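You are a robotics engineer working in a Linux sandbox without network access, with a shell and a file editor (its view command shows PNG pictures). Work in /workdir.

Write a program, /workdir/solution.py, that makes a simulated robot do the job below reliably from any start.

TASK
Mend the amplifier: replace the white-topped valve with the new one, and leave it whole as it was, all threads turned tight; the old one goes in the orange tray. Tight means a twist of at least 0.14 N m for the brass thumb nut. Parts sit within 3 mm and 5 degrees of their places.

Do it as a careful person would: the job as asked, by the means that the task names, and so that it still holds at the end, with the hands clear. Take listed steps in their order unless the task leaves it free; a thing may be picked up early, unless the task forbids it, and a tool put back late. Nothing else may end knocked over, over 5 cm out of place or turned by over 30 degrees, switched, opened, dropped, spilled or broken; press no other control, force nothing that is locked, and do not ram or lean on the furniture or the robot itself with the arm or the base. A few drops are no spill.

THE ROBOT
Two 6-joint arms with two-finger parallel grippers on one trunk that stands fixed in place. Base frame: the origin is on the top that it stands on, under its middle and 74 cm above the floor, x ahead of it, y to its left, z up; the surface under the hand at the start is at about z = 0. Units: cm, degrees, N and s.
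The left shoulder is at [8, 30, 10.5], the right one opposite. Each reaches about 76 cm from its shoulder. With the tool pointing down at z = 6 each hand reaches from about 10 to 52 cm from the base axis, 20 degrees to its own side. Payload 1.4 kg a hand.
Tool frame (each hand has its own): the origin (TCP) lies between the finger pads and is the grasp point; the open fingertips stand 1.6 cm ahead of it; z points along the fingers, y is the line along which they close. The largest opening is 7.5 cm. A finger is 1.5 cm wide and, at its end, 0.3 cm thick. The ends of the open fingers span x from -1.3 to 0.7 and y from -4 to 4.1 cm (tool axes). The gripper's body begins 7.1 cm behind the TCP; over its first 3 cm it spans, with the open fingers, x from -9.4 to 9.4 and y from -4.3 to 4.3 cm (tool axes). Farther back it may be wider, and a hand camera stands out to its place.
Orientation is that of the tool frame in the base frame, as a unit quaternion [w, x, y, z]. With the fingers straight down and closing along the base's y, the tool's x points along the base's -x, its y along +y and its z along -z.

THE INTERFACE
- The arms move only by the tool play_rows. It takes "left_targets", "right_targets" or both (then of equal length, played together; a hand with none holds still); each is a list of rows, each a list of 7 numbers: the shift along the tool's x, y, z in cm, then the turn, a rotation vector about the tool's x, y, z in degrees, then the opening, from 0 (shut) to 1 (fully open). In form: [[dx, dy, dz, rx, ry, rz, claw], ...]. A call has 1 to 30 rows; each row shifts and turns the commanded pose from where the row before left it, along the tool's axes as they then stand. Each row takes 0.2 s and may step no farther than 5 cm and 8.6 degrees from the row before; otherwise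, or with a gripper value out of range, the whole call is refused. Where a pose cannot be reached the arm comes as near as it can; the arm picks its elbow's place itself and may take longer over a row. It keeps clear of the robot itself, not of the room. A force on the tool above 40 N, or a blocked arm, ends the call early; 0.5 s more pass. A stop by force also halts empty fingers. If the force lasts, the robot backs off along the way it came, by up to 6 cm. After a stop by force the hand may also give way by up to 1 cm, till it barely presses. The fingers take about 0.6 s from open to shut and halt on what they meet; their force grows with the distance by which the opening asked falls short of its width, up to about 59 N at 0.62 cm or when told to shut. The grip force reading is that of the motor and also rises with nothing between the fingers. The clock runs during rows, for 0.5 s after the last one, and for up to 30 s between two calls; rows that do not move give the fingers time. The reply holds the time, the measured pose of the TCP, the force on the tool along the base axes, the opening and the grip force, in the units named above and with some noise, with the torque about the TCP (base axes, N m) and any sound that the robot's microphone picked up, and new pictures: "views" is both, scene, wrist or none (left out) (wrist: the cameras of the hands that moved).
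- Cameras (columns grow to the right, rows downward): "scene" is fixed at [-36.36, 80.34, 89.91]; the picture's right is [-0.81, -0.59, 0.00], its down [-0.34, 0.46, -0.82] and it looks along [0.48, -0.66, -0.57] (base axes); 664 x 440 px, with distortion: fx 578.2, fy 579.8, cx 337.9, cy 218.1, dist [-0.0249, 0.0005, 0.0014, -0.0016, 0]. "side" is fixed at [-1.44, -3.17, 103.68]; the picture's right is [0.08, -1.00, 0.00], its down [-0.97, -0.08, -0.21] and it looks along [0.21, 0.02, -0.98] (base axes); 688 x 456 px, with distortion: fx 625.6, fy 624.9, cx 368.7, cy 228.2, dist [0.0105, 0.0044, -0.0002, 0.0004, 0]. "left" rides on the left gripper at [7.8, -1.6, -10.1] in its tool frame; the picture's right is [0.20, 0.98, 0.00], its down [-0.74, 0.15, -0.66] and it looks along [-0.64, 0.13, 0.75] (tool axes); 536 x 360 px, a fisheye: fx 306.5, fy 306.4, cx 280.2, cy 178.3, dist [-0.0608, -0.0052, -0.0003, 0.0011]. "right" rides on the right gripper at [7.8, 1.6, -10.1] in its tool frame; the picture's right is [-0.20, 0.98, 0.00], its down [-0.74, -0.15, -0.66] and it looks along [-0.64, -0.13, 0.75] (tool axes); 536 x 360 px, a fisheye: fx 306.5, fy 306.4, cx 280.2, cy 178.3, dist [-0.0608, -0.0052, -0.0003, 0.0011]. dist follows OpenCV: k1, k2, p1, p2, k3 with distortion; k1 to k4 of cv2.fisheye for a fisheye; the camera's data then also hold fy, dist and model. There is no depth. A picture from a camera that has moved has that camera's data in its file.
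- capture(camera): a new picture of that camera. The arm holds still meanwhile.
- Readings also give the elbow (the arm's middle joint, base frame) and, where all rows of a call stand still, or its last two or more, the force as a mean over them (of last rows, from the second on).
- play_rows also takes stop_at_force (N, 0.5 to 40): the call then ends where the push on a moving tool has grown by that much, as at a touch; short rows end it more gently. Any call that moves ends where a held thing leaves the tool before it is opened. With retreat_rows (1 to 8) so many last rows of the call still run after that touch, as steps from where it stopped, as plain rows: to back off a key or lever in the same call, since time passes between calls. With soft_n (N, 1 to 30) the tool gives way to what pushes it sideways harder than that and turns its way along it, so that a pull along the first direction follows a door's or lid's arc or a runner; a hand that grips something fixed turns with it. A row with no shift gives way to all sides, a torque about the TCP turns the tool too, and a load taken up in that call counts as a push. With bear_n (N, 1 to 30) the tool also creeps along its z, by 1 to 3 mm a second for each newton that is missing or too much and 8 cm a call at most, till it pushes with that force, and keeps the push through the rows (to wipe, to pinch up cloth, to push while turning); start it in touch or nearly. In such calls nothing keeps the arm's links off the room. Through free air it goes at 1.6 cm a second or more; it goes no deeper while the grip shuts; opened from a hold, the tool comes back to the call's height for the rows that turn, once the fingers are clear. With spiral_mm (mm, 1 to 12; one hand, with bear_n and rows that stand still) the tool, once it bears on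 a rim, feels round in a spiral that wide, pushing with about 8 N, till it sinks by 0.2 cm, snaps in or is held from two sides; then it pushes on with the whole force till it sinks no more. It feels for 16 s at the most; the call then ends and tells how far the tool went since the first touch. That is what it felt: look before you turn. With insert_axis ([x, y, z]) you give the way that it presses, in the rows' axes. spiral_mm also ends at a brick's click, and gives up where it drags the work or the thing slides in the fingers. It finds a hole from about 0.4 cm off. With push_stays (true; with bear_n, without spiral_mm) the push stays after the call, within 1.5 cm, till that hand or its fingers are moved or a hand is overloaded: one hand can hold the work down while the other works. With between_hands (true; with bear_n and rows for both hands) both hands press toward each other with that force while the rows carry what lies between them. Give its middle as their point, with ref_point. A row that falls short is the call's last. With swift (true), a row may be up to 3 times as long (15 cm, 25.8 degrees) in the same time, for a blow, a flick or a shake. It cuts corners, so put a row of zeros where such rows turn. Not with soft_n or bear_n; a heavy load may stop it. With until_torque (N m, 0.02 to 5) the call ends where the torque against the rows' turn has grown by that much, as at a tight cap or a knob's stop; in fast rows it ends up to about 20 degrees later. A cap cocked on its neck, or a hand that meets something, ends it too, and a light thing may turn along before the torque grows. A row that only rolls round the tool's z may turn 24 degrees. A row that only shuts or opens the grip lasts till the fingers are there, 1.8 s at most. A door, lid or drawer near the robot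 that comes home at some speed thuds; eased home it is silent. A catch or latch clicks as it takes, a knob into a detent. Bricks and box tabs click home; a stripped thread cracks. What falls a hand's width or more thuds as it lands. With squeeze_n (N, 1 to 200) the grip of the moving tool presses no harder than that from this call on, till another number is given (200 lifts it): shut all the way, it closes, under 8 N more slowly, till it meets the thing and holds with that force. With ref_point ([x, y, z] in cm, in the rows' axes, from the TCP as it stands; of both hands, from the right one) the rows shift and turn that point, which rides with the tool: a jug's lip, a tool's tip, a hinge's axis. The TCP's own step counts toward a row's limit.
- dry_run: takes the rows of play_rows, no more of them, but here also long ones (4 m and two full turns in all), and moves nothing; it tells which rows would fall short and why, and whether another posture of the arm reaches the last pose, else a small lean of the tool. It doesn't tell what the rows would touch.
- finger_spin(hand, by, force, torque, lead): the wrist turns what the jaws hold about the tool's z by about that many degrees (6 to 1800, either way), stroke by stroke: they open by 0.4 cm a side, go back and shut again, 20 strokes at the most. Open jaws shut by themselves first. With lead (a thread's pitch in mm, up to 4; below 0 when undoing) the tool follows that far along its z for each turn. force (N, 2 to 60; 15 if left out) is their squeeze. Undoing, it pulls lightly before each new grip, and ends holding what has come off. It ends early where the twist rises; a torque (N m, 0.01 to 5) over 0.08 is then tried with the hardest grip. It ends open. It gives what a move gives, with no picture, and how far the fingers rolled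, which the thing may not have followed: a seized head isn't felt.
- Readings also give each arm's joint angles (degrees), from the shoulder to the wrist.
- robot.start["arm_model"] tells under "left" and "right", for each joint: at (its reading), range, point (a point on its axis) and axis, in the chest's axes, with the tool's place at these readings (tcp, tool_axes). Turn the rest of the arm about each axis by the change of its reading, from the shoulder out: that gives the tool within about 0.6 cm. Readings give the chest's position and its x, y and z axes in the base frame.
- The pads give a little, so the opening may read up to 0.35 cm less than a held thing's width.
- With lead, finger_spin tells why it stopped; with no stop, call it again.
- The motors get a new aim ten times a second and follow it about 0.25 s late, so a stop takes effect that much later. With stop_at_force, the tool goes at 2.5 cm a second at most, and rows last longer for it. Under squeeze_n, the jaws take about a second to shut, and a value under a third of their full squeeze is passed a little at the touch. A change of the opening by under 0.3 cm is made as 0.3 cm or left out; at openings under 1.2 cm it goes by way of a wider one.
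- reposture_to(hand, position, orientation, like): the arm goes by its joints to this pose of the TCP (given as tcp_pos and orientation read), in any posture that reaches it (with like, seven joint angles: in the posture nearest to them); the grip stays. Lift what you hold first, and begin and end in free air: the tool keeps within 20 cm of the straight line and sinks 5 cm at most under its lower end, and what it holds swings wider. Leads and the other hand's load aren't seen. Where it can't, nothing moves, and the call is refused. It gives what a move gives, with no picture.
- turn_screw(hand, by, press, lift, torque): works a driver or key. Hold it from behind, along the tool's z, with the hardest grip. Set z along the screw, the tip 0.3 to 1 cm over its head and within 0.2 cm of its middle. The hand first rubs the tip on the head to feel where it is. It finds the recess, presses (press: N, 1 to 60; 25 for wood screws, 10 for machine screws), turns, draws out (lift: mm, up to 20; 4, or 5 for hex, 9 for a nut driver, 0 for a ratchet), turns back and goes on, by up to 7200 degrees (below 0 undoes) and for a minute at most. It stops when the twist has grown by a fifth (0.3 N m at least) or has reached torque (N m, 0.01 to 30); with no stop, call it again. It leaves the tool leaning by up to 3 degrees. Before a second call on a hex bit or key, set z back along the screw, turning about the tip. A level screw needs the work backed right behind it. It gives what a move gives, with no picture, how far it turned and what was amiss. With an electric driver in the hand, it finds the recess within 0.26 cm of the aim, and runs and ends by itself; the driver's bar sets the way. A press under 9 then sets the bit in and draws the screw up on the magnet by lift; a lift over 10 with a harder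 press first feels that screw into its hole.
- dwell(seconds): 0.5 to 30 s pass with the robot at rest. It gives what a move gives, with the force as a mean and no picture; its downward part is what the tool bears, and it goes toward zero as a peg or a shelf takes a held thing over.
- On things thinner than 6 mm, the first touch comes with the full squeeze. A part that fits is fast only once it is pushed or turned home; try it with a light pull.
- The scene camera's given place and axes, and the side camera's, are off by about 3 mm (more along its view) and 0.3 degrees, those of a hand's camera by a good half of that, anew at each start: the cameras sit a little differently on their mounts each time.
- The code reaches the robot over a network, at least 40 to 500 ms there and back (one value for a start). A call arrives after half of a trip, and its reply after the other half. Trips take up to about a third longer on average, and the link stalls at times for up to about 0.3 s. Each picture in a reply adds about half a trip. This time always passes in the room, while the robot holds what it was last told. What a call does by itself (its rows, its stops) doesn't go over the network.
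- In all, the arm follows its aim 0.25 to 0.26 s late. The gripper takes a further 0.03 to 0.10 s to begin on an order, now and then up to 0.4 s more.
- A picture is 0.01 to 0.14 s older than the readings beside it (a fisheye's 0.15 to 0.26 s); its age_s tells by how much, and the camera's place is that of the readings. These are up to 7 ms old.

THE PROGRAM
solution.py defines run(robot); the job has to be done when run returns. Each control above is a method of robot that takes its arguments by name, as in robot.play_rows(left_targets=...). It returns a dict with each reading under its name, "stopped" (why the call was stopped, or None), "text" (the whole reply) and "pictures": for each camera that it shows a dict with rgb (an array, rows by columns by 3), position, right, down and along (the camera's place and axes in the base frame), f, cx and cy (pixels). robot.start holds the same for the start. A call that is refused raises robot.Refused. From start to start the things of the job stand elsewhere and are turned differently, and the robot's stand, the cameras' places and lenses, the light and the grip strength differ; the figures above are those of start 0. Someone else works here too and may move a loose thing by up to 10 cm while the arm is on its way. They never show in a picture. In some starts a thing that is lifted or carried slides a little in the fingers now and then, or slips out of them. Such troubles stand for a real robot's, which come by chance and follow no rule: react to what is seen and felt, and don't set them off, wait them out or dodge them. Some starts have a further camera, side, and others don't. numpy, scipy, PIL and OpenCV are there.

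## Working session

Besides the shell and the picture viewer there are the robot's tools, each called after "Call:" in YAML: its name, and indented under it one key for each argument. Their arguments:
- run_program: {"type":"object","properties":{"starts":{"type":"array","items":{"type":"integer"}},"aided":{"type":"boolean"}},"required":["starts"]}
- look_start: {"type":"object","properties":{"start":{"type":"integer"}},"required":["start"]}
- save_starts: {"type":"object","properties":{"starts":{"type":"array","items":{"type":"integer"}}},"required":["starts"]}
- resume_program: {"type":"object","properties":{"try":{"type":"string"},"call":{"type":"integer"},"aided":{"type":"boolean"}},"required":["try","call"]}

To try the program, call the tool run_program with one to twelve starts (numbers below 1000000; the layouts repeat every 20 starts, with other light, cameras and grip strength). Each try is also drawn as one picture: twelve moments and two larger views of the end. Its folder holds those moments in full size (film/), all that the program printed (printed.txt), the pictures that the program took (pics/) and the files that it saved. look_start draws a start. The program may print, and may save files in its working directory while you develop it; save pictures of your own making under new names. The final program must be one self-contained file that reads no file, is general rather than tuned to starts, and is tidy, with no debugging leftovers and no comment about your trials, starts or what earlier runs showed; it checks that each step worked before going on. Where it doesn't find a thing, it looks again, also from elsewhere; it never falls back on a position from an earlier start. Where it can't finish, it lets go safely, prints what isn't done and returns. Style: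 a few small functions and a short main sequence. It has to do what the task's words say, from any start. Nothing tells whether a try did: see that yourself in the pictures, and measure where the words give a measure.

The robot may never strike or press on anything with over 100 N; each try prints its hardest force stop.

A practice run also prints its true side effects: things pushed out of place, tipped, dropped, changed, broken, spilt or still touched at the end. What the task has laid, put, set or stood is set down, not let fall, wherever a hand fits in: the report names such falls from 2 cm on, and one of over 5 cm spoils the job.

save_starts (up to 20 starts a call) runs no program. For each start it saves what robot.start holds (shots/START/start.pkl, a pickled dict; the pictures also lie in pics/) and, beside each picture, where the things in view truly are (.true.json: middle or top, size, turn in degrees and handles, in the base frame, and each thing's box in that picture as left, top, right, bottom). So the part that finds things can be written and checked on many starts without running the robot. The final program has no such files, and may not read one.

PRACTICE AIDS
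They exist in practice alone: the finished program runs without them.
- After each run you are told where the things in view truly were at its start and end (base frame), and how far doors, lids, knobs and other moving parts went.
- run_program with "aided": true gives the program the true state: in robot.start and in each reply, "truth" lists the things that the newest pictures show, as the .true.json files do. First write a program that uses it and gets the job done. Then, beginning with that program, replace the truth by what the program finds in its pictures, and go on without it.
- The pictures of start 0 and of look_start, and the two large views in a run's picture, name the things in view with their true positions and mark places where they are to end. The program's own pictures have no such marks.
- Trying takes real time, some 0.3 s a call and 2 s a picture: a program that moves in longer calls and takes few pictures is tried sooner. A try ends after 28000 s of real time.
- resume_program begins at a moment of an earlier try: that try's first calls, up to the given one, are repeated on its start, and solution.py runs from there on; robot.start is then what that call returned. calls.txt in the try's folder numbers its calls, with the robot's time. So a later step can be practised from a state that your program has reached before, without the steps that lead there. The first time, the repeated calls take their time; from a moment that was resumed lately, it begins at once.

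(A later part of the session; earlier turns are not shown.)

```bash
cd /workdir; cat src/h_find.py src/i_handle.py
```

```text
# ---------------------------------------------------------------- finding things

SPOTS = np.array([(36, 22, 0), (20, 20, 0), (40, 4, 0), (20, -20, 0), (36, -22, 0), (40, -4, 0), (10, 0, 0), (28, 38, 0), (28, -38, 0)])


def viewpoint(arm, target, distance, direction):
    """The best posture for looking at a point from about this direction, and a score for it."""
    rng = arm.world.rng
    along = unit(unit(direction) + rng.normal(size=(900, 3)) * 0.3)
    right = unit(np.cross(along, rng.normal(size=(900, 3))))
    eyes = np.array([pose(target - a * distance, np.c_[r, np.cross(a, r), a]) for a, r in zip(along, right)])
    T = eyes @ pose(r=(-12, 0, 0)) @ inv(arm.camera.relative())
    sight = arm.world.distance(target - along[:, None] * np.arange(7, distance, 2)[:, None], clutter=False).min(1)
    q = np.nan_to_num(arm.solve(T))
    score = 3 * along @ unit(direction) + np.minimum(sight, 3) / 3 - norm(q - arm.joints) / 600 - 9 * (arm.margin(T) < 2.5)
    return q[score.argmax()], score.max()


def look_at(world, target, distance, direction=-UP, arms=None):
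    """A view of a point with the camera of a free hand."""
    choices = [(*viewpoint(arm, target, distance, direction), arm) for arm in arms or world.arms if not arm.held]
    posture, score, arm = max(choices, key=lambda choice: choice[1])
    if score > 0:
        world.other(arm).travel(REST)
        arm.opening = OPEN
        arm.travel(posture)
    return world.view(arm.camera)


def survey(world, spots, fixed=True):
    """Views of the table by the fixed cameras and from above some spots, for finding things in them."""
    views = []
    for view in itertools.chain(map(world.view, world.cameras * fixed), (look_at(world, spot, 32) for spot in spots)):
        world.match(view, world.assembly())
        view.depth = depth_image(view, world.scene())
        views.append(view)
        world.chart([view])
    return views


def recognise(world, view, thing, poses):
    """Put the thing at the best fitting of some rough poses on the table. True if the view bears it out."""
    saved, trials = world.belief.save(), []
    for T in poses:
        for spread in (1.3, 0.5, 0.3):
            thing.put(T)
            if thing.keyed and spread < 1:
                thing.put(T @ best_roll(view, thing, [thing] + [arm.hand for arm in world.arms]), FLAT * UP[[0, 0, 0, 0, 1, 2]])
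            thing.loosen(FLAT * spread, pose(thing.middle()))
            (share, length), = fit(view, [thing], world.scene(), world.belief)
            T = thing.pose()
            world.belief.restore(saved)
        trials.append((share * length / (length + 10), T))
    P("recognise", thing.name, [round(float(t[0]), 2) for t in trials])  # DEV
    score, T = max(trials, key=lambda trial: trial[0])
    thing.put(T, [0, 0, 0, 0, 0, 2])
    thing.loosen(FLAT * 0.3, pose(thing.middle()))
    if score < (0.33 if thing is world.amplifier else 0.48):
        return False
    world.match(view, [thing])
    return True


def identify(world, thing, views):
    """Take a close look at the likely places of a thing until it is found."""
    for place in candidates(views, thing):
        thing.local = None
        size = norm(np.ptp(thing.corners(), axis=0))
        direction = place[:3, 0] * (0.6 if size < 11 else 0) - UP
        close = views[:len(world.cameras)] if thing is world.amplifier else [look_at(world, place[:3, 3], 18 + size / 2, direction)]
        if any(recognise(world, view, thing, place @ thing.rests) for view in close):
            world.chart(close)
            return True
    thing.local = None
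    return False


def locate(world, thing):
    """Look for a thing on the table, first round where it was last."""
    last = thing.middle() * [1, 1, 0] if thing.local is not None else SPOTS[6]
    spots = [last, *sorted(SPOTS, key=lambda spot: norm(spot - last))]
    thing.local, views = None, []
    for part in (spots[:1], spots[1:4], spots[4:]):
        views += survey(world, part, fixed=not views)
        if identify(world, thing, views):
            return
    raise Failed(f"the {thing.name} is nowhere to be seen")


def find_amplifier(world):
    """Find the amplifier with the fixed cameras, swinging the arms aside where they hide it."""
    parts = {thing: thing.relative() for thing in world.assembly()[1:]}
    for swing in (0, -30, 25):
        for thing in (world.amplifier, *parts):
            thing.local = None
        for arm in world.arms:
            arm.travel(REST + np.eye(6)[0] * swing)
        if identify(world, world.amplifier, survey(world, [])):
            for thing, place in parts.items():
                thing.put(place, FLAT * 0.02, world.amplifier)
            return
    raise Failed("the amplifier is nowhere to be seen")


def calibrate(world, arm):
    """Learn the errors of an arm from views of the amplifier."""
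    inward = -np.sign(arm.chain.points[0, 1])
    views = ((0.5, 0.5 * inward, -1), (0, 0, -1), (-0.4, 0.5 * inward, -1))
    found = [world.match(look_at(world, world.amplifier.middle(), 29, direction, [arm]), world.assembly()) for direction in views]
    if sum(world.amplifier in seen for seen in found) < 2:
        raise Failed(f"the {arm.side} camera does not see the amplifier")


def look_round(world):
    find_amplifier(world)
    world.guard.put(pose(UP * GUARD_Z), FLAT * 0.03, world.amplifier)
    for nut in world.nuts:
        nut.put(pose((nut.stud, 0, GUARD_Z)), FLAT * 0.02, world.amplifier)
    for valve in world.valves:
        valve.put(valve.seat, parent=world.amplifier)
    for arm in world.arms[::-1]:
        calibrate(world, arm)
    views = survey(world, SPOTS[:6])
    identify(world, world.holder, views)
    for thing in (world.new, world.tray):
        if not identify(world, thing, views):
            locate(world, thing)


def wake(world):
    """Learn the cameras' colours and mounts from the first pictures, and draw the hands back and up."""
    for camera in world.cameras + [arm.camera for arm in world.arms]:
        picture = world.robot.start["pictures"][camera.name]
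        camera.cast = colour_cast(world.view(camera, picture))
        if camera.parent:
            world.match(world.view(camera, picture), [camera.parent.hand])
        else:
            world.heights = carve(world.heights, world.view(camera, picture))
    for arm in world.arms:
        arm.slide(pose((-8, 0, 2)) @ arm.tool(), 2)
        arm.travel(REST)


# ---------------------------------------------------------------- handling things

SQUEEZE, GAP = 25, 1.4


def comfort(margin):
    """A score for clearances: room counts only up to a comfortable amount, and none rules a choice out."""
    return np.where(margin > 0, -2 * np.exp(-np.maximum(margin, 0)), -np.inf)


def best(scores):
    return np.unravel_index(np.argmax(scores), np.shape(scores))


def rate(arm, thing, T):
    """Scores for tool poses at which a thing is taken or put down from above."""
    margin = arm.margin(T, thing.width + GAP, [thing])
    fine = margin > 0
    score = comfort(margin)
    score[fine] += comfort(arm.margin(raised(T[fine], thing.lift), thing.width + GAP, [thing])) / 2
    score[fine] -= norm((arm.solve(T[fine]) - REST) / [500, 500, 500, 900, 300, 500])
    return score


def grip_scores(arm, thing, grips):
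    """The grips with which this arm could hold the thing now, and their scores."""
    if thing.parent in arm.world.arms:
        grip = inv(thing.relative())
        alike = (norm(rotvec(grips @ inv(grip))) < 25) & (norm((grips - grip)[:, :3, 3]) < 1.8)
        return grip[None], np.array([0 if thing is arm.held and alike.any() else -np.inf])
    scores = rate(arm, thing, thing.pose() @ grips) - 3 * abs((thing.pose() @ grips)[:, 2, 1])
    return grips, np.where(grips[:, 2, 2] < -0.85, scores + steep(None, grips), -np.inf) if thing.parent else scores


def plan_direct(arm, thing, goals, grips, liking):
    """(score, arm, grip, goal) for the best way in which one arm brings the thing to one of the goals."""
    grips, scores = grip_scores(arm, thing, grips)
    usable = np.isfinite(scores) | (np.arange(len(scores)) == 0)
    grips = grips[usable]
    scores = scores[usable] + rate(arm, thing, goals[:, None] @ grips) + liking(goals[:, None], grips)
    goal, grip = best(scores)
    return scores[goal, grip], arm, grips[grip], goals[goal]


def plan_handover(giver, thing, goals, grips, liking):
    """(score, giver, its grip, the thing's pose where the hands meet, the other hand's grip)."""
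    world, taker, width = giver.world, giver.world.other(giver), thing.width + GAP
    firsts, first_scores = grip_scores(giver, thing, thing.grips)
    second_scores = (rate(taker, thing, goals[:, None] @ grips) + liking(goals[:, None], grips)).max(0)
    a, b = np.argsort(-first_scores)[:40], np.argsort(-second_scores)[:60]
    mine, theirs = giver.bulk(width), taker.bulk(width)
    apart = gaps(apply(firsts[a, None], mine[:, :3]), mine[:, 3], apply(grips[None, b], theirs[:, :3]), theirs[:, 3])
    pairs = first_scores[a, None] + second_scores[b] + comfort(apart - 0.6)
    meetings = np.array([pose(p, r) for p, r in zip(world.rng.uniform((12, -22, 7), (42, 22, 32), (4000, 3)),
                                                    Rotation.random(4000, world.rng).as_matrix())])
    meetings = meetings[(world.distance(apply(meetings, thing.balls[:, :3]), [thing]) - thing.balls[:, 3]).min(1) > 3]
    plans = [(-np.inf,)]
    for i, j in zip(*np.unravel_index(np.argsort(-pairs, None)[:min(40, np.isfinite(pairs).sum())], pairs.shape)):
        first, second = meetings @ firsts[a[i]], meetings[:, None] @ [grips[b[j]], raised(grips[b[j]], 4.5)]
        room = np.minimum(giver.chain.room(giver.solve(first)), taker.chain.room(taker.solve(second)).min(1))
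        for k in sorted(np.flatnonzero(room > 6), key=lambda k: first[k, 2, 3] - min(room[k], 14))[:8]:
            margin = min(giver.margin(first[k] @ [pose(), pose(UP * -4)], width, [thing], taker.solve(second[k, 0])).min(),
                         taker.margin(second[k], width, [thing], giver.solve(first[k])).min())
            plans.append((pairs[i, j] + comfort(margin - 1.5) - first[k, 2, 3] / 50, giver, firsts[a[i]], meetings[k], grips[b[j]]))
    return max(plans, key=lambda plan: plan[0])


def clamp(arm, thing, squeeze=SQUEEZE):
    """Shut the fingers on a thing and check its width."""
    if abs(arm.jaws(0, squeeze) - thing.width + 0.15) > 0.4:
        arm.jaws(thing.width + GAP)
        raise Failed(f"the fingers missed the {thing.name}")


def reach(arm, thing, grip, way):
    """Put the open fingers round a thing, coming from this far away (a vector) and looking at it twice."""
    arm.opening = thing.width + GAP
    arm.travel(arm.solve(pose(way) @ thing.pose() @ grip))
    arm.world.confirm(arm, thing)
    arm.settle(pose(way) @ thing.pose() @ grip, within=0.3)
    arm.settle(pose(way * 0.1) @ thing.pose() @ grip, within=0.3)
    arm.world.confirm(arm, thing)
    arm.settle(thing.pose() @ grip, within=0.13)


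def take(arm, thing):
    clamp(arm, thing)
    thing.move_to(arm, [0.12, 0.12, 0.12, 1.5, 1.5, 2])
    arm.held = thing


def let_go(arm, parent=None):
    thing, arm.held = arm.held, None
    thing.move_to(parent, [0.2, 0.2, 0.2, 3, 3, 3])
    arm.jaws(thing.width + GAP)


def holding(arm, T):
    """The tool pose that brings the held thing to a pose."""
    return T @ inv(arm.held.relative())


def pull_out(arm):
    """Pull the held valve straight up, ever harder, until it is out of its socket."""
    start = arm.tool()
    for height in np.arange(0.8, 7, 0.4):
        arm.run_rows(arm.solve(np.array([raised(start, height - 0.2), raised(start, height)])))
        P("pull %.1f" % height, arm.tool()[:3, 3] - start[:3, 3], rotvec(inv(start) @ arm.tool()), arm.read("force"))  # DEV
        arm.world.view(arm.camera), tshow(arm.world, "valve amplifier")  # DEV
        if arm.tool()[2, 3] > start[2, 3] + PIN_LENGTH:
            return


def pick(arm, thing, grip):
    world, plugged = arm.world, thing.keyed and thing.parent
    world.other(arm).travel(REST)
    reach(arm, thing, grip, UP * thing.lift)
    take(arm, thing)
    above = raised(arm.tool(), thing.lift)
    if plugged:
        pull_out(arm)
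    arm.slide(above, 0.4)
    world.confirm(arm, thing)


def hand_over(giver, thing, meeting, grip):
    taker = giver.world.other(giver)
    taker.travel(REST)
    giver.travel(giver.solve(holding(giver, meeting)))
    giver.world.confirm(giver, thing)
    reach(taker, thing, grip, thing.pose()[:3, 2] * 4.5)
    take(taker, thing)
    giver.held = None
    giver.jaws(thing.width + GAP)
    giver.slide(giver.tool() @ pose(UP * -4))
    giver.travel(REST)
    giver.world.confirm(taker, thing)


def bring(world, thing, goals, grips, liking, may_turn=True):
    """Get a thing into a hand with one of these grips, so that it can go to one of the goals. Returns arm and goal."""
    for _ in range(5):
        score, arm, grip, goal = max((plan_direct(arm, thing, goals, grips, liking) for arm in world.arms), key=lambda plan: plan[0])
        P("direct", thing.name, "%.2f" % score, arm.side, grip[:3, 3], "tilt %.0f" % (180 - lean(grip)), goal[:3, 3], "lean %.0f" % lean(goal))  # DEV
        if np.isfinite(score) and arm.held:
            return arm, goal
        if np.isfinite(score):
            pick(arm, thing, grip)
            continue
        plans = [plan_handover(arm, thing, goals, grips, liking) for arm in world.arms if thing.keyed]
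        score, *plan = max(plans, key=lambda plan: plan[0], default=[score])
        P("handover", score, plan and (plan[0].side, "tilt %.0f cam %.1f" % (180 - lean(plan[1]), plan[1][2, 0]), plan[2][:3, 3], plan[2][:3, 2], "tilt %.0f yaw %.0f" % (180 - lean(plan[3]), heading(plan[3][:3, 0]))))  # DEV
        if np.isfinite(score) and plan[0].held:
            hand_over(plan[0], thing, *plan[2:])
        elif np.isfinite(score):
            pick(plan[0], thing, plan[1])
        elif may_turn:
            park(world, thing, goals[0, :3, 3])
        else:
            break
    raise Failed(f"no way to bring the {thing.name} to its place")


def set_down(arm, place, rest):
    """Set the held thing down at a pose and see that it comes to rest at another."""
    world, thing = arm.world, arm.held
    arm.settle(holding(arm, raised(place, 0.6)), within=0.2)
    arm.slide(holding(arm, raised(place, -0.1)), 0.25)
    let_go(arm)
    arm.slide(raised(arm.tool(), thing.lift))
    if not recognise(world, world.view(arm.camera), thing, [rest]):
        raise Failed(f"the {thing.name} did not stay where it was put")


def carry(arm, place):
    """Carry the held thing to above a pose."""
    arm.travel(arm.solve(holding(arm, raised(place, arm.held.lift))))
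    return arm.world.confirm(arm, arm.held)


def park(world, thing, near):
    """Lay a thing on a free piece of the table near a point, the right way up if that can be done."""
    def gap(places):
        return (world.distance(apply(places, thing.balls[:, :3]), [thing]) - thing.balls[:, 3]).min(-1)

    def liking(places, grips):
        return np.minimum(gap(places), 7) / 5 - norm(places[..., :2, 3] - near[:2]) / 30 + 5 * places[..., 2, 2]

    rng, rolls = world.rng, AROUND if thing.round or thing.keyed else [0]
    places = np.array([pose(rng.uniform((5, -40, 0), (45, 40, 0))) @ turned(rng.uniform(0, 360))
                       @ thing.rests[k % 2 * rng.integers(len(thing.rests))] @ turned(rng.choice(rolls)) for k in range(4000)])
    arm, place = bring(world, thing, places[gap(places) > 1.5][:700], thing.grips, liking, may_turn=False)
    carry(arm, place)
    set_down(arm, place, place)


def line_up(arm, seat, within=0.07):
    """Bring the held thing to a pose on the amplifier, as the camera sees both."""
    world, thing = arm.world, arm.held
    for _ in range(4):
        arm.settle(holding(arm, world.amplifier.pose() @ seat), thing.relative()[:3, 3], within * 0.8, 8)
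        error = misfit(arm, thing, seat)
        if norm(error[:3, 3] * [1, 1, 0.4]) < within and norm(rotvec(error)) < 1:
            break


def misfit(arm, thing, seat):
    """The pose of a thing, seen anew, in the frame of its seat on the amplifier."""
    if not set(arm.world.confirm(arm, thing)) & set(arm.world.assembly()):
        raise Failed("the amplifier is not where it was")
    error = inv(arm.world.amplifier.pose() @ seat) @ thing.pose()
    P("   misfit", error[:3, 3], rotvec(error), arm.read("force"))  # DEV
    return error


def lower_onto(arm, seat, rim, sink):
    """Lower the held thing over its seat until it has gone in below the height `rim`, at which it would be stopped."""
    world, thing = arm.world, arm.held
    carry(arm, world.amplifier.pose() @ seat)
    for attempt in range(14):
        aside = pose(turned(137.5 * attempt)[:3, 0] * 0.06 * np.sqrt(max(0, attempt - 1)))
        line_up(arm, aside @ raised(seat, rim + 0.3))
        arm.slide(holding(arm, world.amplifier.pose() @ aside @ raised(seat, rim - sink)), 0.15)
        heights = apply(misfit(arm, thing, seat), thing.ends)[:, 2]
        P(" lowered", thing.name, attempt, heights)  # DEV
        if heights.max() < rim - 0.25:
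            return
        arm.slide(raised(arm.tool(), rim + 0.4 - heights.min()), 0.25)
    raise Failed(f"the {thing.name} does not go in")


def leave_seated(arm, seat):
    """Let go of a thing on the amplifier and check that it sits in its place."""
    thing = arm.held
    let_go(arm, arm.world.amplifier)
    arm.slide(raised(arm.tool(), thing.lift))
    error = misfit(arm, thing, seat)
    if norm(apply(error, thing.ends) - thing.ends).max() > 0.22 or norm(rotvec(error)) > 4:
        raise Failed(f"the {thing.name} does not sit in its place")
    thing.put(seat, FLAT * 0.04, arm.world.amplifier)


def steep(goals, grips):
    """A liking for grips that lean by about 15 degrees, the camera looking at the side of the thing."""
    return -3 * abs(grips[:, 2, 0] + 0.26)
```

```bash
cd /workdir; cat src/j_nuts.py src/k_job.py; cat dev/hooks.py dev/build.py
```

```text
# ---------------------------------------------------------------- the thumb nuts

PITCH, THREAD, TIGHT = 0.1, 0.6, 0.22
STROKE_STEP = 8
UPRIGHT_GRIPS = grips_at(NUT_GRIP, AROUND, (9, 13, 17, 21, 26))


def stroke_grips(arm, nut):
    """The longest reachable row of grips round a nut, counterclockwise, in the nut's frame."""
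    grips = np.array([grips_at(NUT_GRIP, range(0, 360, STROKE_STEP), [tilt]) for tilt in range(0, 19, 3)])
    fine = arm.margin(nut.pose() @ grips, nut.width + GAP, [nut, arm.world.guard]) > 0.2
    runs = [(k, run) for k, row in enumerate(fine) for run, in ndimage.find_objects(ndimage.label(np.tile(row, 2))[0])]
    k, run = max(runs, key=lambda r: r[1].stop - r[1].start - r[0], default=(0, slice(0)))
    return np.vstack([grips[k], grips[k]])[run]


def come_to_nut(world, nut):
    """Put the open fingers of the arm that can turn a nut farthest round it. Returns the arm and its grip."""
    arm = max(world.arms, key=lambda arm: len(stroke_grips(arm, nut)) - norm(arm.chain.points[0] - nut.middle()) / 3)
    apart = norm(UPRIGHT_GRIPS[:, None, :2, 1] - stroke_grips(arm, nut)[:, :2, 1]).min(1, initial=2)
    scores = rate(arm, nut, world.amplifier.pose() @ pose((nut.stud, 0, GUARD_Z + THREAD)) @ UPRIGHT_GRIPS) - 20 * apart
    if scores.max() < -20:
        raise Failed("no hand can turn the thumb nut")
    grip = UPRIGHT_GRIPS[best(scores + steep(None, UPRIGHT_GRIPS))]
    world.other(arm).travel(REST)
    reach(arm, nut, grip, UP * nut.lift)
    return arm, grip


def swing_to(arm, nut, grips, k):
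    """Turn the open fingers round the nut to one of the grips, and measure how high the nut stands."""
    here = np.argmin(norm(rotvec(inv(arm.tool()) @ nut.pose() @ grips)))
    arm.jaws(nut.width + GAP)
    arm.run_rows(arm.solve(raised(nut.pose(), 0.1) @ grips[[*range(here, k, 2 if k > here else -2), k]]), swift=True)
    nut.loosen([0.01, 0.01, 0.1, 0, 0, 0])
    arm.world.confirm(arm, nut)
    arm.settle(nut.pose() @ grips[k], within=0.17)
    P("stroke", arm.side, len(grips), "h %.2f" % (nut.relative()[2, 3] - GUARD_Z), "t", arm.world.reading["time"])  # DEV
    return nut.relative()[2, 3] - GUARD_Z


def stroke(arm, nut, grips, way, squeeze):
    """Turn the nut through the grips, following its thread up (way = 1) or down (way = -1)."""
    clamp(arm, nut, squeeze)
    rise = way * PITCH * STROKE_STEP / 360
    arm.run_rows([arm.solve(raised(nut.pose(), rise * k) @ grips[k]) for k in range(1, len(grips))])


def return_to(arm, nut, grips, grip):
    swing_to(arm, nut, grips, np.argmin(norm(rotvec(inv(grip) @ grips))))
    arm.settle(nut.pose() @ grip, within=0.13)


def comes_off(arm, nut):
    """Try to lift the nut off its stud; if it comes, the arm holds it."""
    place, start = nut.relative(), arm.tool()
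    take(arm, nut)
    arm.slide(raised(start, 1.3), 0.3)
    if arm.tool()[2, 3] > start[2, 3] + 0.5:
        return True
    arm.slide(start)
    let_go(arm)
    nut.put(place, FLAT * 0.02, arm.world.amplifier)
    return False


def unscrew(world, nut):
    arm, grip = come_to_nut(world, nut)
    heights = []
    for _ in range(45):
        grips = stroke_grips(arm, nut)
        heights.append(swing_to(arm, nut, grips, 0))
        stroke(arm, nut, grips, 1, 40 if heights[-1] < 0.2 else SQUEEZE)
        if min(heights[-3:]) > THREAD - 0.13 or len(heights) % 8 == 0 and heights[-1] < heights[-6] + 0.1:
            return_to(arm, nut, grips, grip)
            if comes_off(arm, nut):
                arm.slide(raised(arm.tool(), 0.6))
                return world.confirm(arm, nut)
    raise Failed("the thumb nut does not come off")


def is_tight(arm, nut):
    """Turn the nut on in small steps with a hard grip; the twist shows in how far the soft wrist stays behind."""
    clamp(arm, nut, 45)
    step = np.eye(6)[5] * 3 * np.sign(arm.solve(arm.tool() @ turned(1))[5] - arm.joints[5])
    for k in range(16):
        arm.run_rows([arm.aim + step])
        twist = STIFFNESS[5] * (abs(arm.chain.solve(arm.command)[5] - arm.joints[5]) - 0.75)
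        P("  twist %.2f" % twist, arm.read("moment"))  # DEV
        if twist > TIGHT or (k >= 3 and twist < 0.06):
            break
    return twist > TIGHT


def tighten(world, nut):
    arm, grip = come_to_nut(world, nut)
    for _ in range(40):
        grips = stroke_grips(arm, nut)[::-1]
        if swing_to(arm, nut, grips, 0) < 0.17 and is_tight(arm, nut):
            return_to(arm, nut, grips, grip)
            arm.slide(raised(arm.tool(), nut.lift + THREAD))
            return
        stroke(arm, nut, grips, -1, 16)
    raise Failed("the thumb nut does not get tight")


# ---------------------------------------------------------------- the job

def take_off(world, thing):
    if thing in world.nuts and thing.parent is world.amplifier:
        unscrew(world, thing)
    park(world, thing, thing.middle())


def pick_out_old_valve(world):
    view = look_at(world, world.valves[1].middle(), 26, world.amplifier.pose()[:3, 1] * 0.5 - UP)
    if world.amplifier not in world.match(view, world.assembly()):
        raise Failed("the amplifier is not where it was")
    brightness = [np.median(view.probe(view.tones, apply(valve.pose(), rod(0.8, 7.6, 8.8)))[0][:, 0]) for valve in world.valves]
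    P("tops", brightness)  # DEV
    if max(brightness) < np.median(brightness) + 0.1:
        raise Failed("no valve has a white top")
    world.old = world.valves[np.argmax(brightness)]
    for valve in world.valves:
        valve.solids = valve_solids("white" if valve is world.old else "getter")


def put_in_tray(world, valve):
    def places():
        tipped = np.array([turned(yaw) @ pose(r=(0, -slope, 0)) @ valve.rests[0] @ turned(roll)
                           for yaw in (-20, 0, 20, 160, 180, 200) for slope in (0, 10, 20, 28) for roll in AROUND])
        return world.tray.pose() @ [raised(T, TRAY_FLOOR - apply(T, valve.corners())[:, 2].min()) for T in tipped]

    def liking(goals, grips):
        return -3 * goals[..., 2, 2]

    if valve.parent or (abs(apply(inv(world.tray.pose()), valve.middle())) > (3, 3, 2.4)).any():
        arm, place = bring(world, valve, places(), valve.grips, liking)
        place = inv(world.tray.pose()) @ place
        carry(arm, world.tray.pose() @ place)
        world.confirm(arm, world.tray)
        rest = raised(turned(heading(place[:3, 2])), TRAY_FLOOR) @ valve.rests[0]
        set_down(arm, world.tray.pose() @ place, world.tray.pose() @ rest)


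def plug_in(world, valve):
    def liking(goals, grips):
        return steep(goals, grips) - abs(grips[:, 1, 0])

    seat = world.old.seat
    grips = grips_at(UP * 7.3, range(-45, 46, 15), (10, 16, 22, 28))
    arm, _ = bring(world, valve, world.amplifier.pose() @ [seat], grips, liking)
    lower_onto(arm, seat, PIN_LENGTH, 1.1)
    for force in range(4, 34, 4):
        arm.press(holding(arm, world.amplifier.pose() @ seat), valve.relative()[:3, 3], -force)
        if misfit(arm, valve, seat)[2, 3] < 0.12:
            break
    arm.press(holding(arm, world.amplifier.pose() @ seat), valve.relative()[:3, 3], -force - 3)
    arm.press(arm.tool(), PAD, 0)
    leave_seated(arm, seat)


def put_guard_on(world, guard):
    seat = pose(UP * GUARD_Z)
    arm, _ = bring(world, guard, world.amplifier.pose() @ [seat], guard.grips, steep)
    lower_onto(arm, seat, STUD_Z - GUARD_Z + 0.2, 0.7)
    arm.slide(holding(arm, world.amplifier.pose() @ raised(seat, -0.1)), 0.2)
    leave_seated(arm, seat)


def put_nut_on(world, nut):
    seat = pose((nut.stud, 0, GUARD_Z + THREAD))
    if nut.parent is not world.amplifier:
        arm, goal = bring(world, nut, world.amplifier.pose() @ seat @ [turned(yaw) for yaw in AROUND], UPRIGHT_GRIPS, steep)
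        lower_onto(arm, inv(world.amplifier.pose()) @ goal, STUD_Z - GUARD_Z - THREAD, 0.7)
        let_go(arm)
        nut.put(seat, [0.02, 0.02, 0.1, 0, 0, 0], world.amplifier)
        arm.slide(raised(arm.tool(), nut.lift))
    tighten(world, nut)


def withdraw(world):
    """Get the hands clear after a mishap. A thing that is still between the fingers stays there."""
    for arm in sorted(world.arms, key=lambda arm: bool(arm.held)):
        if arm.held and arm.jaws(0, SQUEEZE) < 1:
            let_go(arm)
        if not arm.held and not arm.opening:
            arm.jaws(min(OPEN, arm.read("gripper_width") + GAP))
        arm.retreat()


def check_places(world, suspects):
    """Look again for the suspects and for each thing through which the fixed cameras now see the table."""
    views = [world.view(camera) for camera in world.cameras]
    for thing in (thing for thing in world.placed() if not thing.parent):
        inner = apply(thing.pose(), [solid.centre for solid in thing.solids if solid.hard and solid.seen])
        if any(np.mean(np.prod(view.probe(bare_table(view), inner), 0)) > 0.3 for view in views):
            suspects = [thing, *suspects]
    for thing in world.things:
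        if thing in suspects and not thing.parent:
            find_amplifier(world) if thing is world.amplifier else locate(world, thing)


def persist(world, step, *things):
    """Do a step, and after a mishap do it again from where the things then are."""
    for attempt in range(6):
        P("=====", step.__name__, attempt, "t", world.reading["time"], "call", NCALL[0])  # DEV
        try:
            if attempt:
                withdraw(world)
            check_places(world, [world.amplifier, *things] + [world.tray] * (step is put_in_tray) if attempt else [])
            return step(world, *things)
        except (Failed, world.robot.Refused) as error:
            P("MISHAP", error, [(f.name, f.lineno) for f in traceback.extract_tb(error.__traceback__)][1:])  # DEV
            trouble = error
    raise Failed(f"{step.__name__.replace('_', ' ')}: {trouble}")


def mend(world):
    wake(world)
    persist(world, look_round)
    for thing in (*world.nuts, world.guard):
        persist(world, take_off, thing)
    persist(world, pick_out_old_valve)
    persist(world, put_in_tray, world.old)
    persist(world, plug_in, world.new)
    persist(world, put_guard_on, world.guard)
    for nut in world.nuts:
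        persist(world, put_nut_on, nut)


def run(robot):
    world = World(robot)
    try:
        mend(world)
        print("The new valve is in, the guard is on, both nuts are tight and the old valve lies in the tray.")
    except (Failed, robot.Refused) as error:
        print(f"The amplifier is not mended; stopped at {error}.")
    persist(world, withdraw)
# ---- DEV hooks
import pickle, traceback
np.set_printoptions(precision=2, suppress=True, linewidth=200)
LOG=[dict(n=0)]; NCALL=[0]; OUT=open('log.txt','w')
def P(*a):
    print(*a,file=OUT,flush=True)
    if a[0]=='MISHAP': print('#%d'%NCALL[0],a[1])
def _notes(r): return [l for l in r['text'].split('\n') if not l.startswith(('left_','right_','chest','time')) and 'joints allow' not in l and l not in('taken','')]
def _state(w):
    T=w.things+[t for a in w.arms for t in (a.foot,a.camera,a.hand)]+w.cameras
    ref=lambda p: None if p is None else ('arm',w.arms.index(p)) if p in w.arms else ('thing',T.index(p))
    return dict(heights=w.heights.astype(np.int8),casts=[t.cast for t in T],old=ref(w.old),mean=w.belief.mean.copy(),cov=w.belief.cov.astype(np.float32),things=[(t.local,ref(t.parent)) for t in T],
        arms=[dict(aim=a.aim,command=a.command,bias=a.bias,opening=a.opening,adrift=a.adrift,held=ref(a.held)) for a in w.arms],
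        reading={k:v for k,v in w.reading.items() if k not in('pictures','arm_model')})
def _restore(w,s):
    T=w.things+[t for a in w.arms for t in (a.foot,a.camera,a.hand)]+w.cameras
    de=lambda p: None if p is None else (w.arms if p[0]=='arm' else T)[p[1]]
    w.belief.mean,w.belief.cov=s['mean'].copy(),s['cov'].astype(float)+1e-6*np.eye(len(s['cov']))
    for t,(l,p) in zip(T,s['things']): t.local,t.parent=l,de(p)
    w.reading.update(s['reading']); w.heights=s['heights'].astype(int); w.old=de(s['old'])
    for t,c in zip(T,s['casts']): t.cast=c
    for v in w.valves*bool(w.old): v.solids=valve_solids('white' if v is w.old else 'getter')
    for a,d in zip(w.arms,s['arms']):
        a.__dict__.update(d); a.held=de(d['held']); a.joints=a.chain.solve(tool_pose(w.reading,a.side)); a.hand.solids=hand_solids(round(float(a.read('gripper_width')),1))
def _trace(w,control,args,r):
    NCALL[0]+=1
    LOG.append(dict(n=NCALL[0],control=control,args=args,reply={k:v for k,v in r.items() if k!='arm_model'}))
    n=_notes(r)
    if n or r['stopped']: P('  #%d'%NCALL[0],control,r.get('time'),n or r['stopped'])
def _note(w,view,things,sh,ln):
    res=list(zip(sh,ln)); arm=view.camera.parent
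    LOG[-1].setdefault('fits',[]).append(dict(state=_state(w),things=[w.things.index(t) if t in w.things else -1 for t in things],res=res,
        uv=view.last[0].pixels().astype(np.float32) if hasattr(view,'last') else np.zeros((0,2)),good=((abs(view.last[1])<1)&(view.last[2]>.2)) if hasattr(view,'last') else []))
    P('  #%d look'%NCALL[0],view.camera.name[:2],' '.join('%s %.2f/%d'%(t.name.split()[-1][:5],*x) for t,x in zip(things,res)))
World.say=lambda w,*a:P(*a); World.trace=_trace; World.note=_note
def checkpoint(w,name):
    P('== checkpoint',name,'call',NCALL[0],'t',w.reading['time'])
    st={k:v for k,v in w.robot.start.items()} if 'START' not in globals() else START
    st=dict(st,pictures={c:{k:v for k,v in p.items() if k!='rgb'} for c,p in st['pictures'].items()})
    pickle.dump(dict(state=_state(w),start=st,n=NCALL[0]),open('ck_%s.pkl'%name,'wb'))
def resumed(robot):
    global START
    import base64,zlib
    ck=pickle.loads(zlib.decompress(base64.b64decode(CKPT))); START=ck['start']
    class R: start=START
    w=World(R); w.robot=robot; _restore(w,ck['state']); w.chart([]); w.reading.update(robot.start); NCALL[0]=ck['n']
    return w
def truth(w,name): return [t for t in w.reading.get('truth',[]) if t['name']==name and 'centre' in t]
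def tshow(w,name): P('   truth',name,[(t['centre'],t['yaw'],t['tilt']) for t in truth(w,name)])
_run=run
def run(robot):
    LOG[0]['start']=robot.start
    try: _run(robot)
    except Exception: P(traceback.format_exc()); print(traceback.format_exc()[-400:])
    finally: pickle.dump(LOG,open('log.pkl','wb'))
"""build.py [experiment.py] [checkpoint.pkl] | build.py final"""
import sys,glob,base64,zlib,pickle
a=sys.argv[1:]
src=''.join(open(f).read() for f in sorted(glob.glob('/workdir/src/[a-z]_*.py')))
if a==['final']:
    src=''.join(l for l in src.splitlines(True) if '# DEV' not in l).rstrip()+'\n'
else:
    for x in a:
        if x.endswith('.py'): src+=open(x).read()+'\n'
        else: src+='CKPT=%r\n'%base64.b64encode(zlib.compress(open(x,'rb').read())); print('resume at call',pickle.load(open(x,'rb'))['n'])
    src+=open('/workdir/dev/hooks.py').read()
compile(src,'s','exec'); open('/workdir/solution.py','w').write(src)
```

```bash
cd /workdir; ls runs | tail -6; grep -v look runs/016_start0/log.txt | cut -c1-220 | head -70
```

```text
014_start16
015_start16
016_start0
016_start11
016_start13
016_start2
candidates amplifier [(0.46, 23.5, 0.0, 260), (0.38, 44.0, -45.0, 150), (0.37, 34.0, -40.0, 160), (0.36, 24.5, -2.0, 30)]
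recognise amplifier [0.54]
candidates valve holder [(0.78, 32.0, -21.5, 0), (0.32, 36.5, 19.0, 0), (0.32, 24.5, 43.0, 0), (0.31, 28.5, 22.0, 0)]
recognise valve holder [0.88]
candidates new valve [(0.41, 19.5, -22.5, 350), (0.28, 46.5, 39.5, 130), (0.28, -5.5, -42.5, 0), (0.28, 46.0, 40.0, 320)]
roll [(277, 100), (169, 10), (133, 355), (101, 170)]
roll [(308, 0), (242, 345), (139, 270), (90, 255)]
recognise new valve [0.55]
candidates tray [(0.66, 33.0, 20.5, 90), (0.66, 33.0, 20.5, 270), (0.58, 30.5, 21.0, 180), (0.58, 30.5, 21.0, 0)]
recognise tray [0.64, 0.12, 0.13]
===== take_off 0 t 92.2 call 42
stroke left 32 h -0.02 t 109.5
stroke left 32 h 0.03 t 126.3
stroke left 32 h 0.10 t 143.4
stroke left 32 h 0.16 t 159.3
stroke left 32 h 0.22 t 175.7
stroke left 32 h 0.29 t 192.8
stroke left 32 h 0.36 t 209.3
stroke left 32 h 0.43 t 225.4
stroke left 24 h 0.51 t 241.8
stroke left 24 h 0.57 t 255.0
stroke left 22 h 0.55 t 269.6
stroke left 22 h 0.58 t 281.0
direct thumb nut -inf left [-0.29 -0.49  1.7 ] tilt 14 [ 21.36 -30.52   1.03] lean 90
handover -inf []
MISHAP no way to bring the thumb nut to its place [('take_off', 1503), ('park', 1336), ('bring', 1305)]
===== take_off 1 t 286.9 call 135
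candidates amplifier [(0.48, 23.5, 0.0, 260), (0.38, 43.0, -44.5, 160), (0.37, 32.0, -1.0, 90), (0.36, 24.5, -2.0, 30)]
recognise amplifier [0.49]
direct thumb nut -inf left [-0.29 -0.49  1.7 ] tilt 14 [8.72 6.79 0.  ] lean 0
handover -inf []
MISHAP no way to bring the thumb nut to its place [('take_off', 1503), ('park', 1336), ('bring', 1305)]
===== take_off 2 t 294.3 call 142
candidates amplifier [(0.48, 23.5, 0.0, 260), (0.38, 43.0, -44.5, 160), (0.37, 32.0, -1.0, 90), (0.36, 24.5, -2.0, 30)]
recognise amplifier [0.5]
direct thumb nut -inf left [-0.29 -0.49  1.7 ] tilt 14 [18.19 27.45  0.  ] lean 0
handover -inf []
MISHAP no way to bring the thumb nut to its place [('take_off', 1503), ('park', 1336), ('bring', 1305)]
===== take_off 3 t 298.1 call 147
candidates amplifier [(0.48, 23.5, 0.0, 260), (0.38, 43.0, -44.5, 160), (0.36, 32.0, -1.0, 90), (0.36, 24.5, -2.0, 30)]
recognise amplifier [0.52]
direct thumb nut -inf left [-0.29 -0.49  1.7 ] tilt 14 [14.41 20.76  0.  ] lean 0
handover -inf []
MISHAP no way to bring the thumb nut to its place [('take_off', 1503), ('park', 1336), ('bring', 1305)]
===== take_off 4 t 301.9 call 152
candidates amplifier [(0.48, 23.5, 0.0, 260), (0.38, 43.0, -44.5, 160), (0.37, 33.5, -39.5, 160), (0.36, 32.0, -1.0, 90)]
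recognise amplifier [0.53]
direct thumb nut -inf left [-0.29 -0.49  1.7 ] tilt 14 [38.91 31.76  0.  ] lean 0
handover -inf []
MISHAP no way to bring the thumb nut to its place [('take_off', 1503), ('park', 1336), ('bring', 1305)]
===== take_off 5 t 305.8 call 157
candidates amplifier [(0.47, 23.5, 0.0, 260), (0.38, 43.0, -44.5, 160), (0.37, 32.0, -1.0, 90), (0.36, 24.5, -2.0, 30)]
recognise amplifier [0.53]
direct thumb nut -inf left [-0.29 -0.49  1.7 ] tilt 14 [43.76 20.18  0.  ] lean 0
handover -inf []
MISHAP no way to bring the thumb nut to its place [('take_off', 1503), ('park', 1336), ('bring', 1305)]
===== withdraw 0 t 309.6 call 162
```

```bash
cd /workdir; cat dev/rp.py dev/show.py; cat src/c_vision.py | sed -n 1,110p
```

```text
"""helpers to replay logged looks offline"""
from lib import *
import os
def run(robot): pass
_cwd=os.getcwd(); os.makedirs('/tmp/rp',exist_ok=True); os.chdir('/tmp/rp')
exec(open('/workdir/dev/hooks.py').read()); os.chdir(_cwd)
def load(run):
    d=glob.glob(f'/workdir/runs/{run}')[0]; n=int(d.split('start')[-1])
    L={e['n']:e for e in pickle.load(open(d+'/log.pkl','rb'))}
    return L,(L[0].get('start') or pickle.load(open(f'/workdir/shots/{n}/start.pkl','rb')))
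def world_at(L,start,n,k=-1):
    class R: pass
    R.start=start; w=World(R); e=L[n]; _restore(w,e['fits'][k]['state'])
    side,p=list(e['reply']['pictures'].items())[0]; a=w.arms[side=='right']
    return w,a,View(p,a.camera)
"""show.py run cols scale crop|- call numbers... (suffix r: raw)"""
from lib import *
L={e['n']:e for e in pickle.load(open(glob.glob(f'/workdir/runs/{sys.argv[1]}/log.pkl')[0],'rb'))}
crop=None if sys.argv[4]=='-' else eval(sys.argv[4]); ims=[]
for n in sys.argv[5:]:
    e=L[int(n.rstrip('r'))]; p=list(e['reply']['pictures'].values())[0]; f=e.get('fits',[dict(uv=[],good=[])])[-1]
    ims.append(draw(p['rgb'],[] if n.endswith('r') else f['uv'],f['good'],float(sys.argv[3]),crop))
mont(ims,int(sys.argv[2]),labels=sys.argv[5:])
# ---------------------------------------------------------------- seeing

GAMMA = 2.0


class Belief:
    """The joint Gaussian estimate of all errors, in blocks of six numbers."""

    def __init__(self):
        self.mean, self.cov = np.zeros(0), np.zeros((0, 0))

    def add(self, sigma):
        block = np.arange(6) + len(self.mean)
        self.mean, self.cov = np.pad(self.mean, (0, 6)), np.pad(self.cov, (0, 6))
        self.forget(block, sigma)
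        return block

    def forget(self, block, sigma, keep=0.0):
        """Keep only a share of what is known of a block; the rest is drawn anew with this spread."""
        keep = np.broadcast_to(keep, 6)
        self.mean[block] *= keep
        self.cov[block] *= keep[:, None]
        self.cov[:, block] *= keep
        self.loosen(block, sigma * np.sqrt(1 - keep ** 2))

    def loosen(self, block, sigma, axes=np.eye(6)):
        self.cov[np.ix_(block, block)] += axes * np.square(sigma) @ axes.T + 1e-8 * np.eye(6)

    def save(self):
        return self.mean.copy(), self.cov.copy()

    def restore(self, saved):
        self.mean, self.cov = saved[0].copy(), saved[1].copy()


class Thing:
    """A rigid thing, placed in the base frame or on a parent (another thing or a hand)."""

    def __init__(self, name, solids, belief, **traits):
        self.name, self.solids, self.belief = name, solids, belief
        self.block, self.local, self.parent = belief.add(np.zeros(6)), None, None
        self.round, self.keyed, self.cast = False, False, 0
        self.__dict__.update(traits)

    def put(self, local, sigma=np.zeros(6), parent=None):
        self.local, self.parent = local, parent
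        self.belief.forget(self.block, np.zeros(6))
        self.loosen(sigma)

    def move_to(self, parent, sigma):
        """From now on the thing rides on this parent."""
        self.put(inv(parent.pose()) @ self.pose() if parent else self.pose(), sigma, parent)

    def loosen(self, sigma, frame=None):
        """Allow for an unknown shift and turn about the axes of a frame (by default the thing's own)."""
        D = np.eye(4) if frame is None else inv(self.pose()) @ frame
        axes = np.kron(np.eye(2), D[:3, :3])
        axes[:3, 3:] = np.radians(np.cross(D[:3, 3], D[:3, :3].T).T)
        axes[5] *= not self.round
        self.belief.loosen(self.block, sigma, axes)

    def relative(self, x=None):
        error = (self.belief.mean if x is None else x)[self.block]
        return self.local @ pose(error[:3], error[3:])

    def pose(self, x=None):
        return self.parent.pose(x) @ self.relative(x) if self.parent else self.relative(x)

    def corners(self):
        return np.vstack([solid.points for solid in self.solids])

    def middle(self):
        return apply(self.pose(), (self.corners().min(0) + self.corners().max(0)) / 2)

    def blocks(self):
        return [*self.block, *(self.parent.blocks() if self.parent else [])]


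def tones(rgb):
    """Brightness, redness and yellowness on a log scale, where differences do not depend on light and cast."""
    r, g, b = np.moveaxis(np.log(np.asarray(rgb, np.float32) + 14), -1, 0)
    return np.stack([(r + g + b) * 0.1, r - g, g - b], -1)


def sample(image, uv):
    flat = uv.reshape(len(uv), -1, 2).astype(np.float32)
    values = cv2.remap(image, flat, None, cv2.INTER_LINEAR, borderMode=cv2.BORDER_REPLICATE)
    return values.reshape(uv.shape[:-1] + image.shape[2:])


class View:
    """A picture, its lens, the camera (a Thing) that took it and the balls (x, y, z, radius) that stand in its way."""

    def __init__(self, picture, camera, balls):
        self.rgb = cv2.GaussianBlur(np.asarray(picture["rgb"], np.float32), (0, 0), 0.6)
        self.tones = tones(self.rgb) - camera.cast
        self.light = cv2.GaussianBlur((np.asarray(picture["rgb"], np.float32) / 255) ** GAMMA, (0, 0), 0.6)
        self.size = np.array(self.rgb.shape[1::-1])
        self.focal = np.array([picture["f"], picture.get("fy", picture["f"])])
        self.middle = np.array([picture["cx"], picture["cy"]])
        self.dist = np.asarray(picture.get("dist", np.zeros(5)), float)
        self.fisheye = picture.get("model") == "fisheye"
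        self.camera, self.eye = camera, camera.pose()
        self.centres, self.radii = apply(inv(self.eye), balls[:, :3]), balls[:, 3]

    def pixels(self, points):
        """Pixels of points given in the camera's frame."""
        k, flat = self.dist, points[..., :2]
        if self.fisheye:
            t = np.arctan2(norm(flat), points[..., 2])[..., None]
```

```bash
cd /workdir; grep -v "look\|^stroke" runs/016_start11/log.txt | cut -c1-200 | sed -n 9,30p; echo; grep -v "look\|^stroke" runs/016_start2/log.txt | cut -c1-250 | sed -n 9,100p
```

```text
candidates tray [(0.63, 37.5, 30.5, 90), (0.63, 37.5, 30.0, 270), (0.56, 35.0, 31.0, 180), (0.56, 35.0, 31.0, 0)]
recognise tray [0.91, 0.06, 0.1]
===== take_off 0 t 122.0 call 46
direct thumb nut 4.75 left [-0.21 -0.32  1.91] tilt 17 [19.8  21.38  0.  ] lean 0
recognise thumb nut [0.72]
===== take_off 0 t 358.6 call 158
direct thumb nut 4.98 left [-0.31 -0.53  2.  ] tilt 15 [10.98 -8.57  0.  ] lean 0
recognise thumb nut [0.71]
===== take_off 0 t 617.2 call 293
direct guard 2.72 right [0.53 0.   0.45] tilt 20 [ 6.07 13.48  1.4 ] lean 0
direct guard -inf left [0.73 0.   0.12] tilt 20 [ 25.82 -27.4    1.4 ] lean 0
handover -inf []
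MISHAP no way to bring the guard to its place [('take_off', 1503), ('park', 1336), ('bring', 1305)]
===== take_off 1 t 643.4 call 309
candidates amplifier [(0.54, 26.0, 6.0, 220), (0.4, 18.0, 1.5, 300), (0.4, 25.0, 2.5, 350), (0.4, 48.5, -36.5, 160)]
recognise amplifier [0.55]
direct guard -inf left [0.73 0.   0.12] tilt 20 [18.36 39.07  1.4 ] lean 0
handover -inf []
MISHAP no way to bring the guard to its place [('take_off', 1503), ('park', 1336), ('bring', 1305)]
===== take_off 2 t 653.9 call 317
candidates amplifier [(0.53, 26.0, 6.0, 220), (0.4, 45.5, -35.5, 170), (0.4, 48.5, -36.5, 160), (0.4, 25.0, 2.5, 350)]
recognise amplifier [0.54]

candidates tray [(0.68, 30.5, 16.0, 210), (0.68, 30.5, 16.0, 30), (0.37, 29.0, 42.0, 50), (0.37, 26.5, 41.5, 180)]
recognise tray [0.91, 0.12, 0.38]
===== take_off 0 t 107.8 call 47
direct thumb nut 4.00 left [-0.23 -0.36  1.83] tilt 18 [16.21 13.93  0.  ] lean 0
recognise thumb nut [0.75]
===== take_off 0 t 318.9 call 172
direct thumb nut 4.28 right [0.57 0.01 1.84] tilt 18 [ 27.43 -26.77   0.  ] lean 0
recognise thumb nut [0.81]
===== take_off 0 t 551.4 call 319
direct guard 3.28 left [-0.45 -0.    0.49] tilt 15 [38.52 30.58  1.4 ] lean 0
direct guard 3.68 left [-0.35 -0.    0.51] tilt 15 [38.52 30.58  1.4 ] lean 0
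recognise guard [0.97]
===== pick_out_old_valve 0 t 588.0 call 342
tops [np.float32(1.2320262), np.float32(1.6143374), np.float32(1.2209644)]
===== put_in_tray 0 t 597.5 call 347
candidates guard [(0.88, 39.0, 30.5, 350), (0.88, 39.0, 31.0, 170), (0.66, 52.5, 43.5, 0), (0.62, 52.5, 44.0, 180)]
recognise guard [0.97]
direct valve -3.12 left [ 0.16 -0.6   8.11] tilt 26 [27.68 12.03  1.08] lean 62
pull 0.8 [0.06 0.01 0.03] [-0.02 -0.02 -0.1 ] [-0.7  4.6 -6.7]
   truth valve amplifier [([17.2, -5.6, 8.0], -83.0, 0)]
pull 1.2 [-0.   -0.04  0.06] [0.03 0.56 0.18] [-1.1  5.7 -9. ]
   truth valve amplifier [([17.2, -5.6, 8.0], -83.0, 0)]
pull 1.6 [-0.03  0.15  0.15] [-0.05  0.87  0.03] [ -1.6   6.2 -15. ]
   truth valve amplifier [([17.2, -5.6, 8.0], -83.0, 0)]
pull 2.0 [0.09 0.14 0.18] [-0.12  1.78  0.  ] [ -0.2  -2.6 -10. ]
   truth valve amplifier [([17.2, -5.6, 8.0], -83.0, 0)]
pull 2.4 [-0.07  0.16  0.22] [-0.16  2.09  0.  ] [  0.    1.9 -14.8]
   truth valve amplifier [([17.2, -5.6, 8.0], -83.0, 0)]
pull 2.8 [0.05 0.22 0.23] [-0.2   2.26 -0.05] [ -1.6   2.9 -17.3]
   truth valve amplifier [([17.2, -5.6, 8.0], -83.0, 0)]
pull 3.2 [-0.07  0.2   0.31] [-0.31  3.22  0.15] [  0.6   2.4 -18.5]
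   truth valve amplifier [([17.2, -5.6, 8.0], -83.0, 0)]
pull 3.6 [0.08 0.23 0.32] [-0.36  3.79 -0.07] [ -3.8   7.6 -21.4]
   truth valve amplifier [([17.2, -5.6, 8.0], -83.0, 0)]
pull 4.0 [-0.1   0.2   0.36] [-0.42  4.02  0.2 ] [ -0.5   2.4 -21.3]
   truth valve amplifier [([17.2, -5.6, 8.0], -83.0, 0)]
pull 4.4 [0.07 0.29 0.44] [-0.39  4.7   0.06] [ -0.2  -0.4 -21.5]
   truth valve amplifier [([17.2, -5.6, 8.0], -83.0, 0)]
pull 4.8 [-0.17  0.35  0.51] [-0.4   5.77  0.35] [ -0.7   4.1 -24.2]
   truth valve amplifier [([17.1, -5.5, 8.0], -84.0, 0)]
pull 5.2 [-0.05  0.46  0.6 ] [-0.51  6.24  0.2 ] [ -0.3   0.7 -22.6]
   truth valve amplifier [([17.1, -5.5, 8.1], -84.0, 1)]
pull 5.6 [-0.18  0.54  0.67] [-0.44  6.65  0.44] [  0.1   1.8 -25.1]
   truth valve amplifier [([17.0, -5.4, 8.1], -85.0, 1)]
pull 6.0 [-0.23  0.69  0.82] [-0.43  7.56  0.73] [  0.1   6.4 -29. ]
   truth valve amplifier [([17.0, -5.3, 8.2], -86.0, 2)]
pull 6.4 [-0.25  0.8   0.97] [-0.61  8.28  0.79] [  0.2   2.7 -27. ]
   truth valve amplifier [([16.9, -5.2, 8.2], -86.0, 2)]
pull 6.8 [-0.16  0.95  1.09] [-0.6   8.85  0.88] [  0.    2.4 -27.6]
   truth valve amplifier [([16.9, -5.1, 8.3], -87.0, 3)]
  #400 play_rows 648.4 ['heard: pop']
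direct valve -2.58 left [ 0.15 -0.56  8.21] tilt 17 [35.53 16.94  1.15] lean 62
roll [(-87, 190), (-144, 315), (-151, 325), (-159, 25)]
roll [(91, 355), (61, 165), (15, 70), (8, 230)]
recognise valve [0.26]
MISHAP the valve did not stay where it was put [('put_in_tray', 1534), ('set_down', 1316)]
===== put_in_tray 1 t 669.8 call 415
candidates amplifier [(0.57, 16.5, -5.0, 270), (0.41, 25.0, -4.0, 100), (0.39, 16.5, 3.5, 260), (0.37, 49.5, -42.0, 210)]
recognise amplifier [0.66]
candidates tray [(0.49, 31.0, 16.5, 30), (0.49, 30.5, 16.5, 210), (0.45, 32.0, 13.5, 300), (0.45, 31.5, 14.0, 120)]
recognise tray [0.82, 0.11, 0.11]
candidates valve [(0.33, 32.0, 16.0, 190), (0.32, 45.5, -2.5, 140), (0.31, 45.0, -7.5, 260), (0.3, 56.0, -24.0, 10)]
roll [(68, 120), (59, 190), (52, 55), (32, 160)]
roll [(-3, 5), (-36, 290), (-46, 75), (-62, 265)]
recognise valve [0.19]
roll [(0, 355), (0, 350), (0, 345), (0, 340)]
roll [(0, 355), (0, 350), (0, 345), (0, 340)]
recognise valve [0.0]
roll [(0, 355), (0, 350), (0, 345), (0, 340)]
roll [(0, 355), (0, 350), (0, 345), (0, 340)]
recognise valve [0.0]
roll [(0, 355), (0, 350), (0, 345), (0, 340)]
roll [(0, 355), (0, 350), (0, 345), (0, 340)]
recognise valve [0.0]
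candidates valve [(0.34, 32.0, 15.5, 200), (0.32, 45.0, -3.5, 100), (0.32, 46.0, 44.0, 320), (0.31, 45.0, -7.0, 260)]
roll [(75, 0), (72, 90), (71, 110), (65, 45)]
roll [(87, 315), (69, 245), (24, 220), (23, 45)]
recognise valve [0.19]
roll [(16, 115), (15, 105), (9, 90), (0, 355)]
roll [(11, 350), (10, 0), (0, 325), (0, 320)]
recognise valve [0.21]
roll [(0, 355), (0, 350), (0, 345), (0, 340)]
roll [(0, 355), (0, 350), (0, 345), (0, 340)]
recognise valve [0.0]
roll [(27, 280), (8, 315), (8, 310), (0, 345)]
roll [(24, 10), (10, 35), (0, 270), (0, 265)]
recognise valve [0.45]
  #466 play_rows 778.5 ['left hand out of reach, approached as far as the arm can: row 6 (row 6: the arm would meet the other arm; short by 1.5 cm and 3.0 degrees)']
===== put_in_tray 2 t 778.5 call 466
MISHAP it found no way there; nothing moved [('withdraw', 1580), ('retreat', 723), ('run_rows', 673), ('regain_command', 697), ('call', 917), ('call', 68), ('_answer', 54)]
===== put_in_tray 3 t 778.5 call 466
  #467 play_rows 779.4 ['left hand out of reach, approached as far as the arm can: row 1 (row 1: the arm would meet the other arm; short by 0.9 cm and 2.0 degrees)']
```

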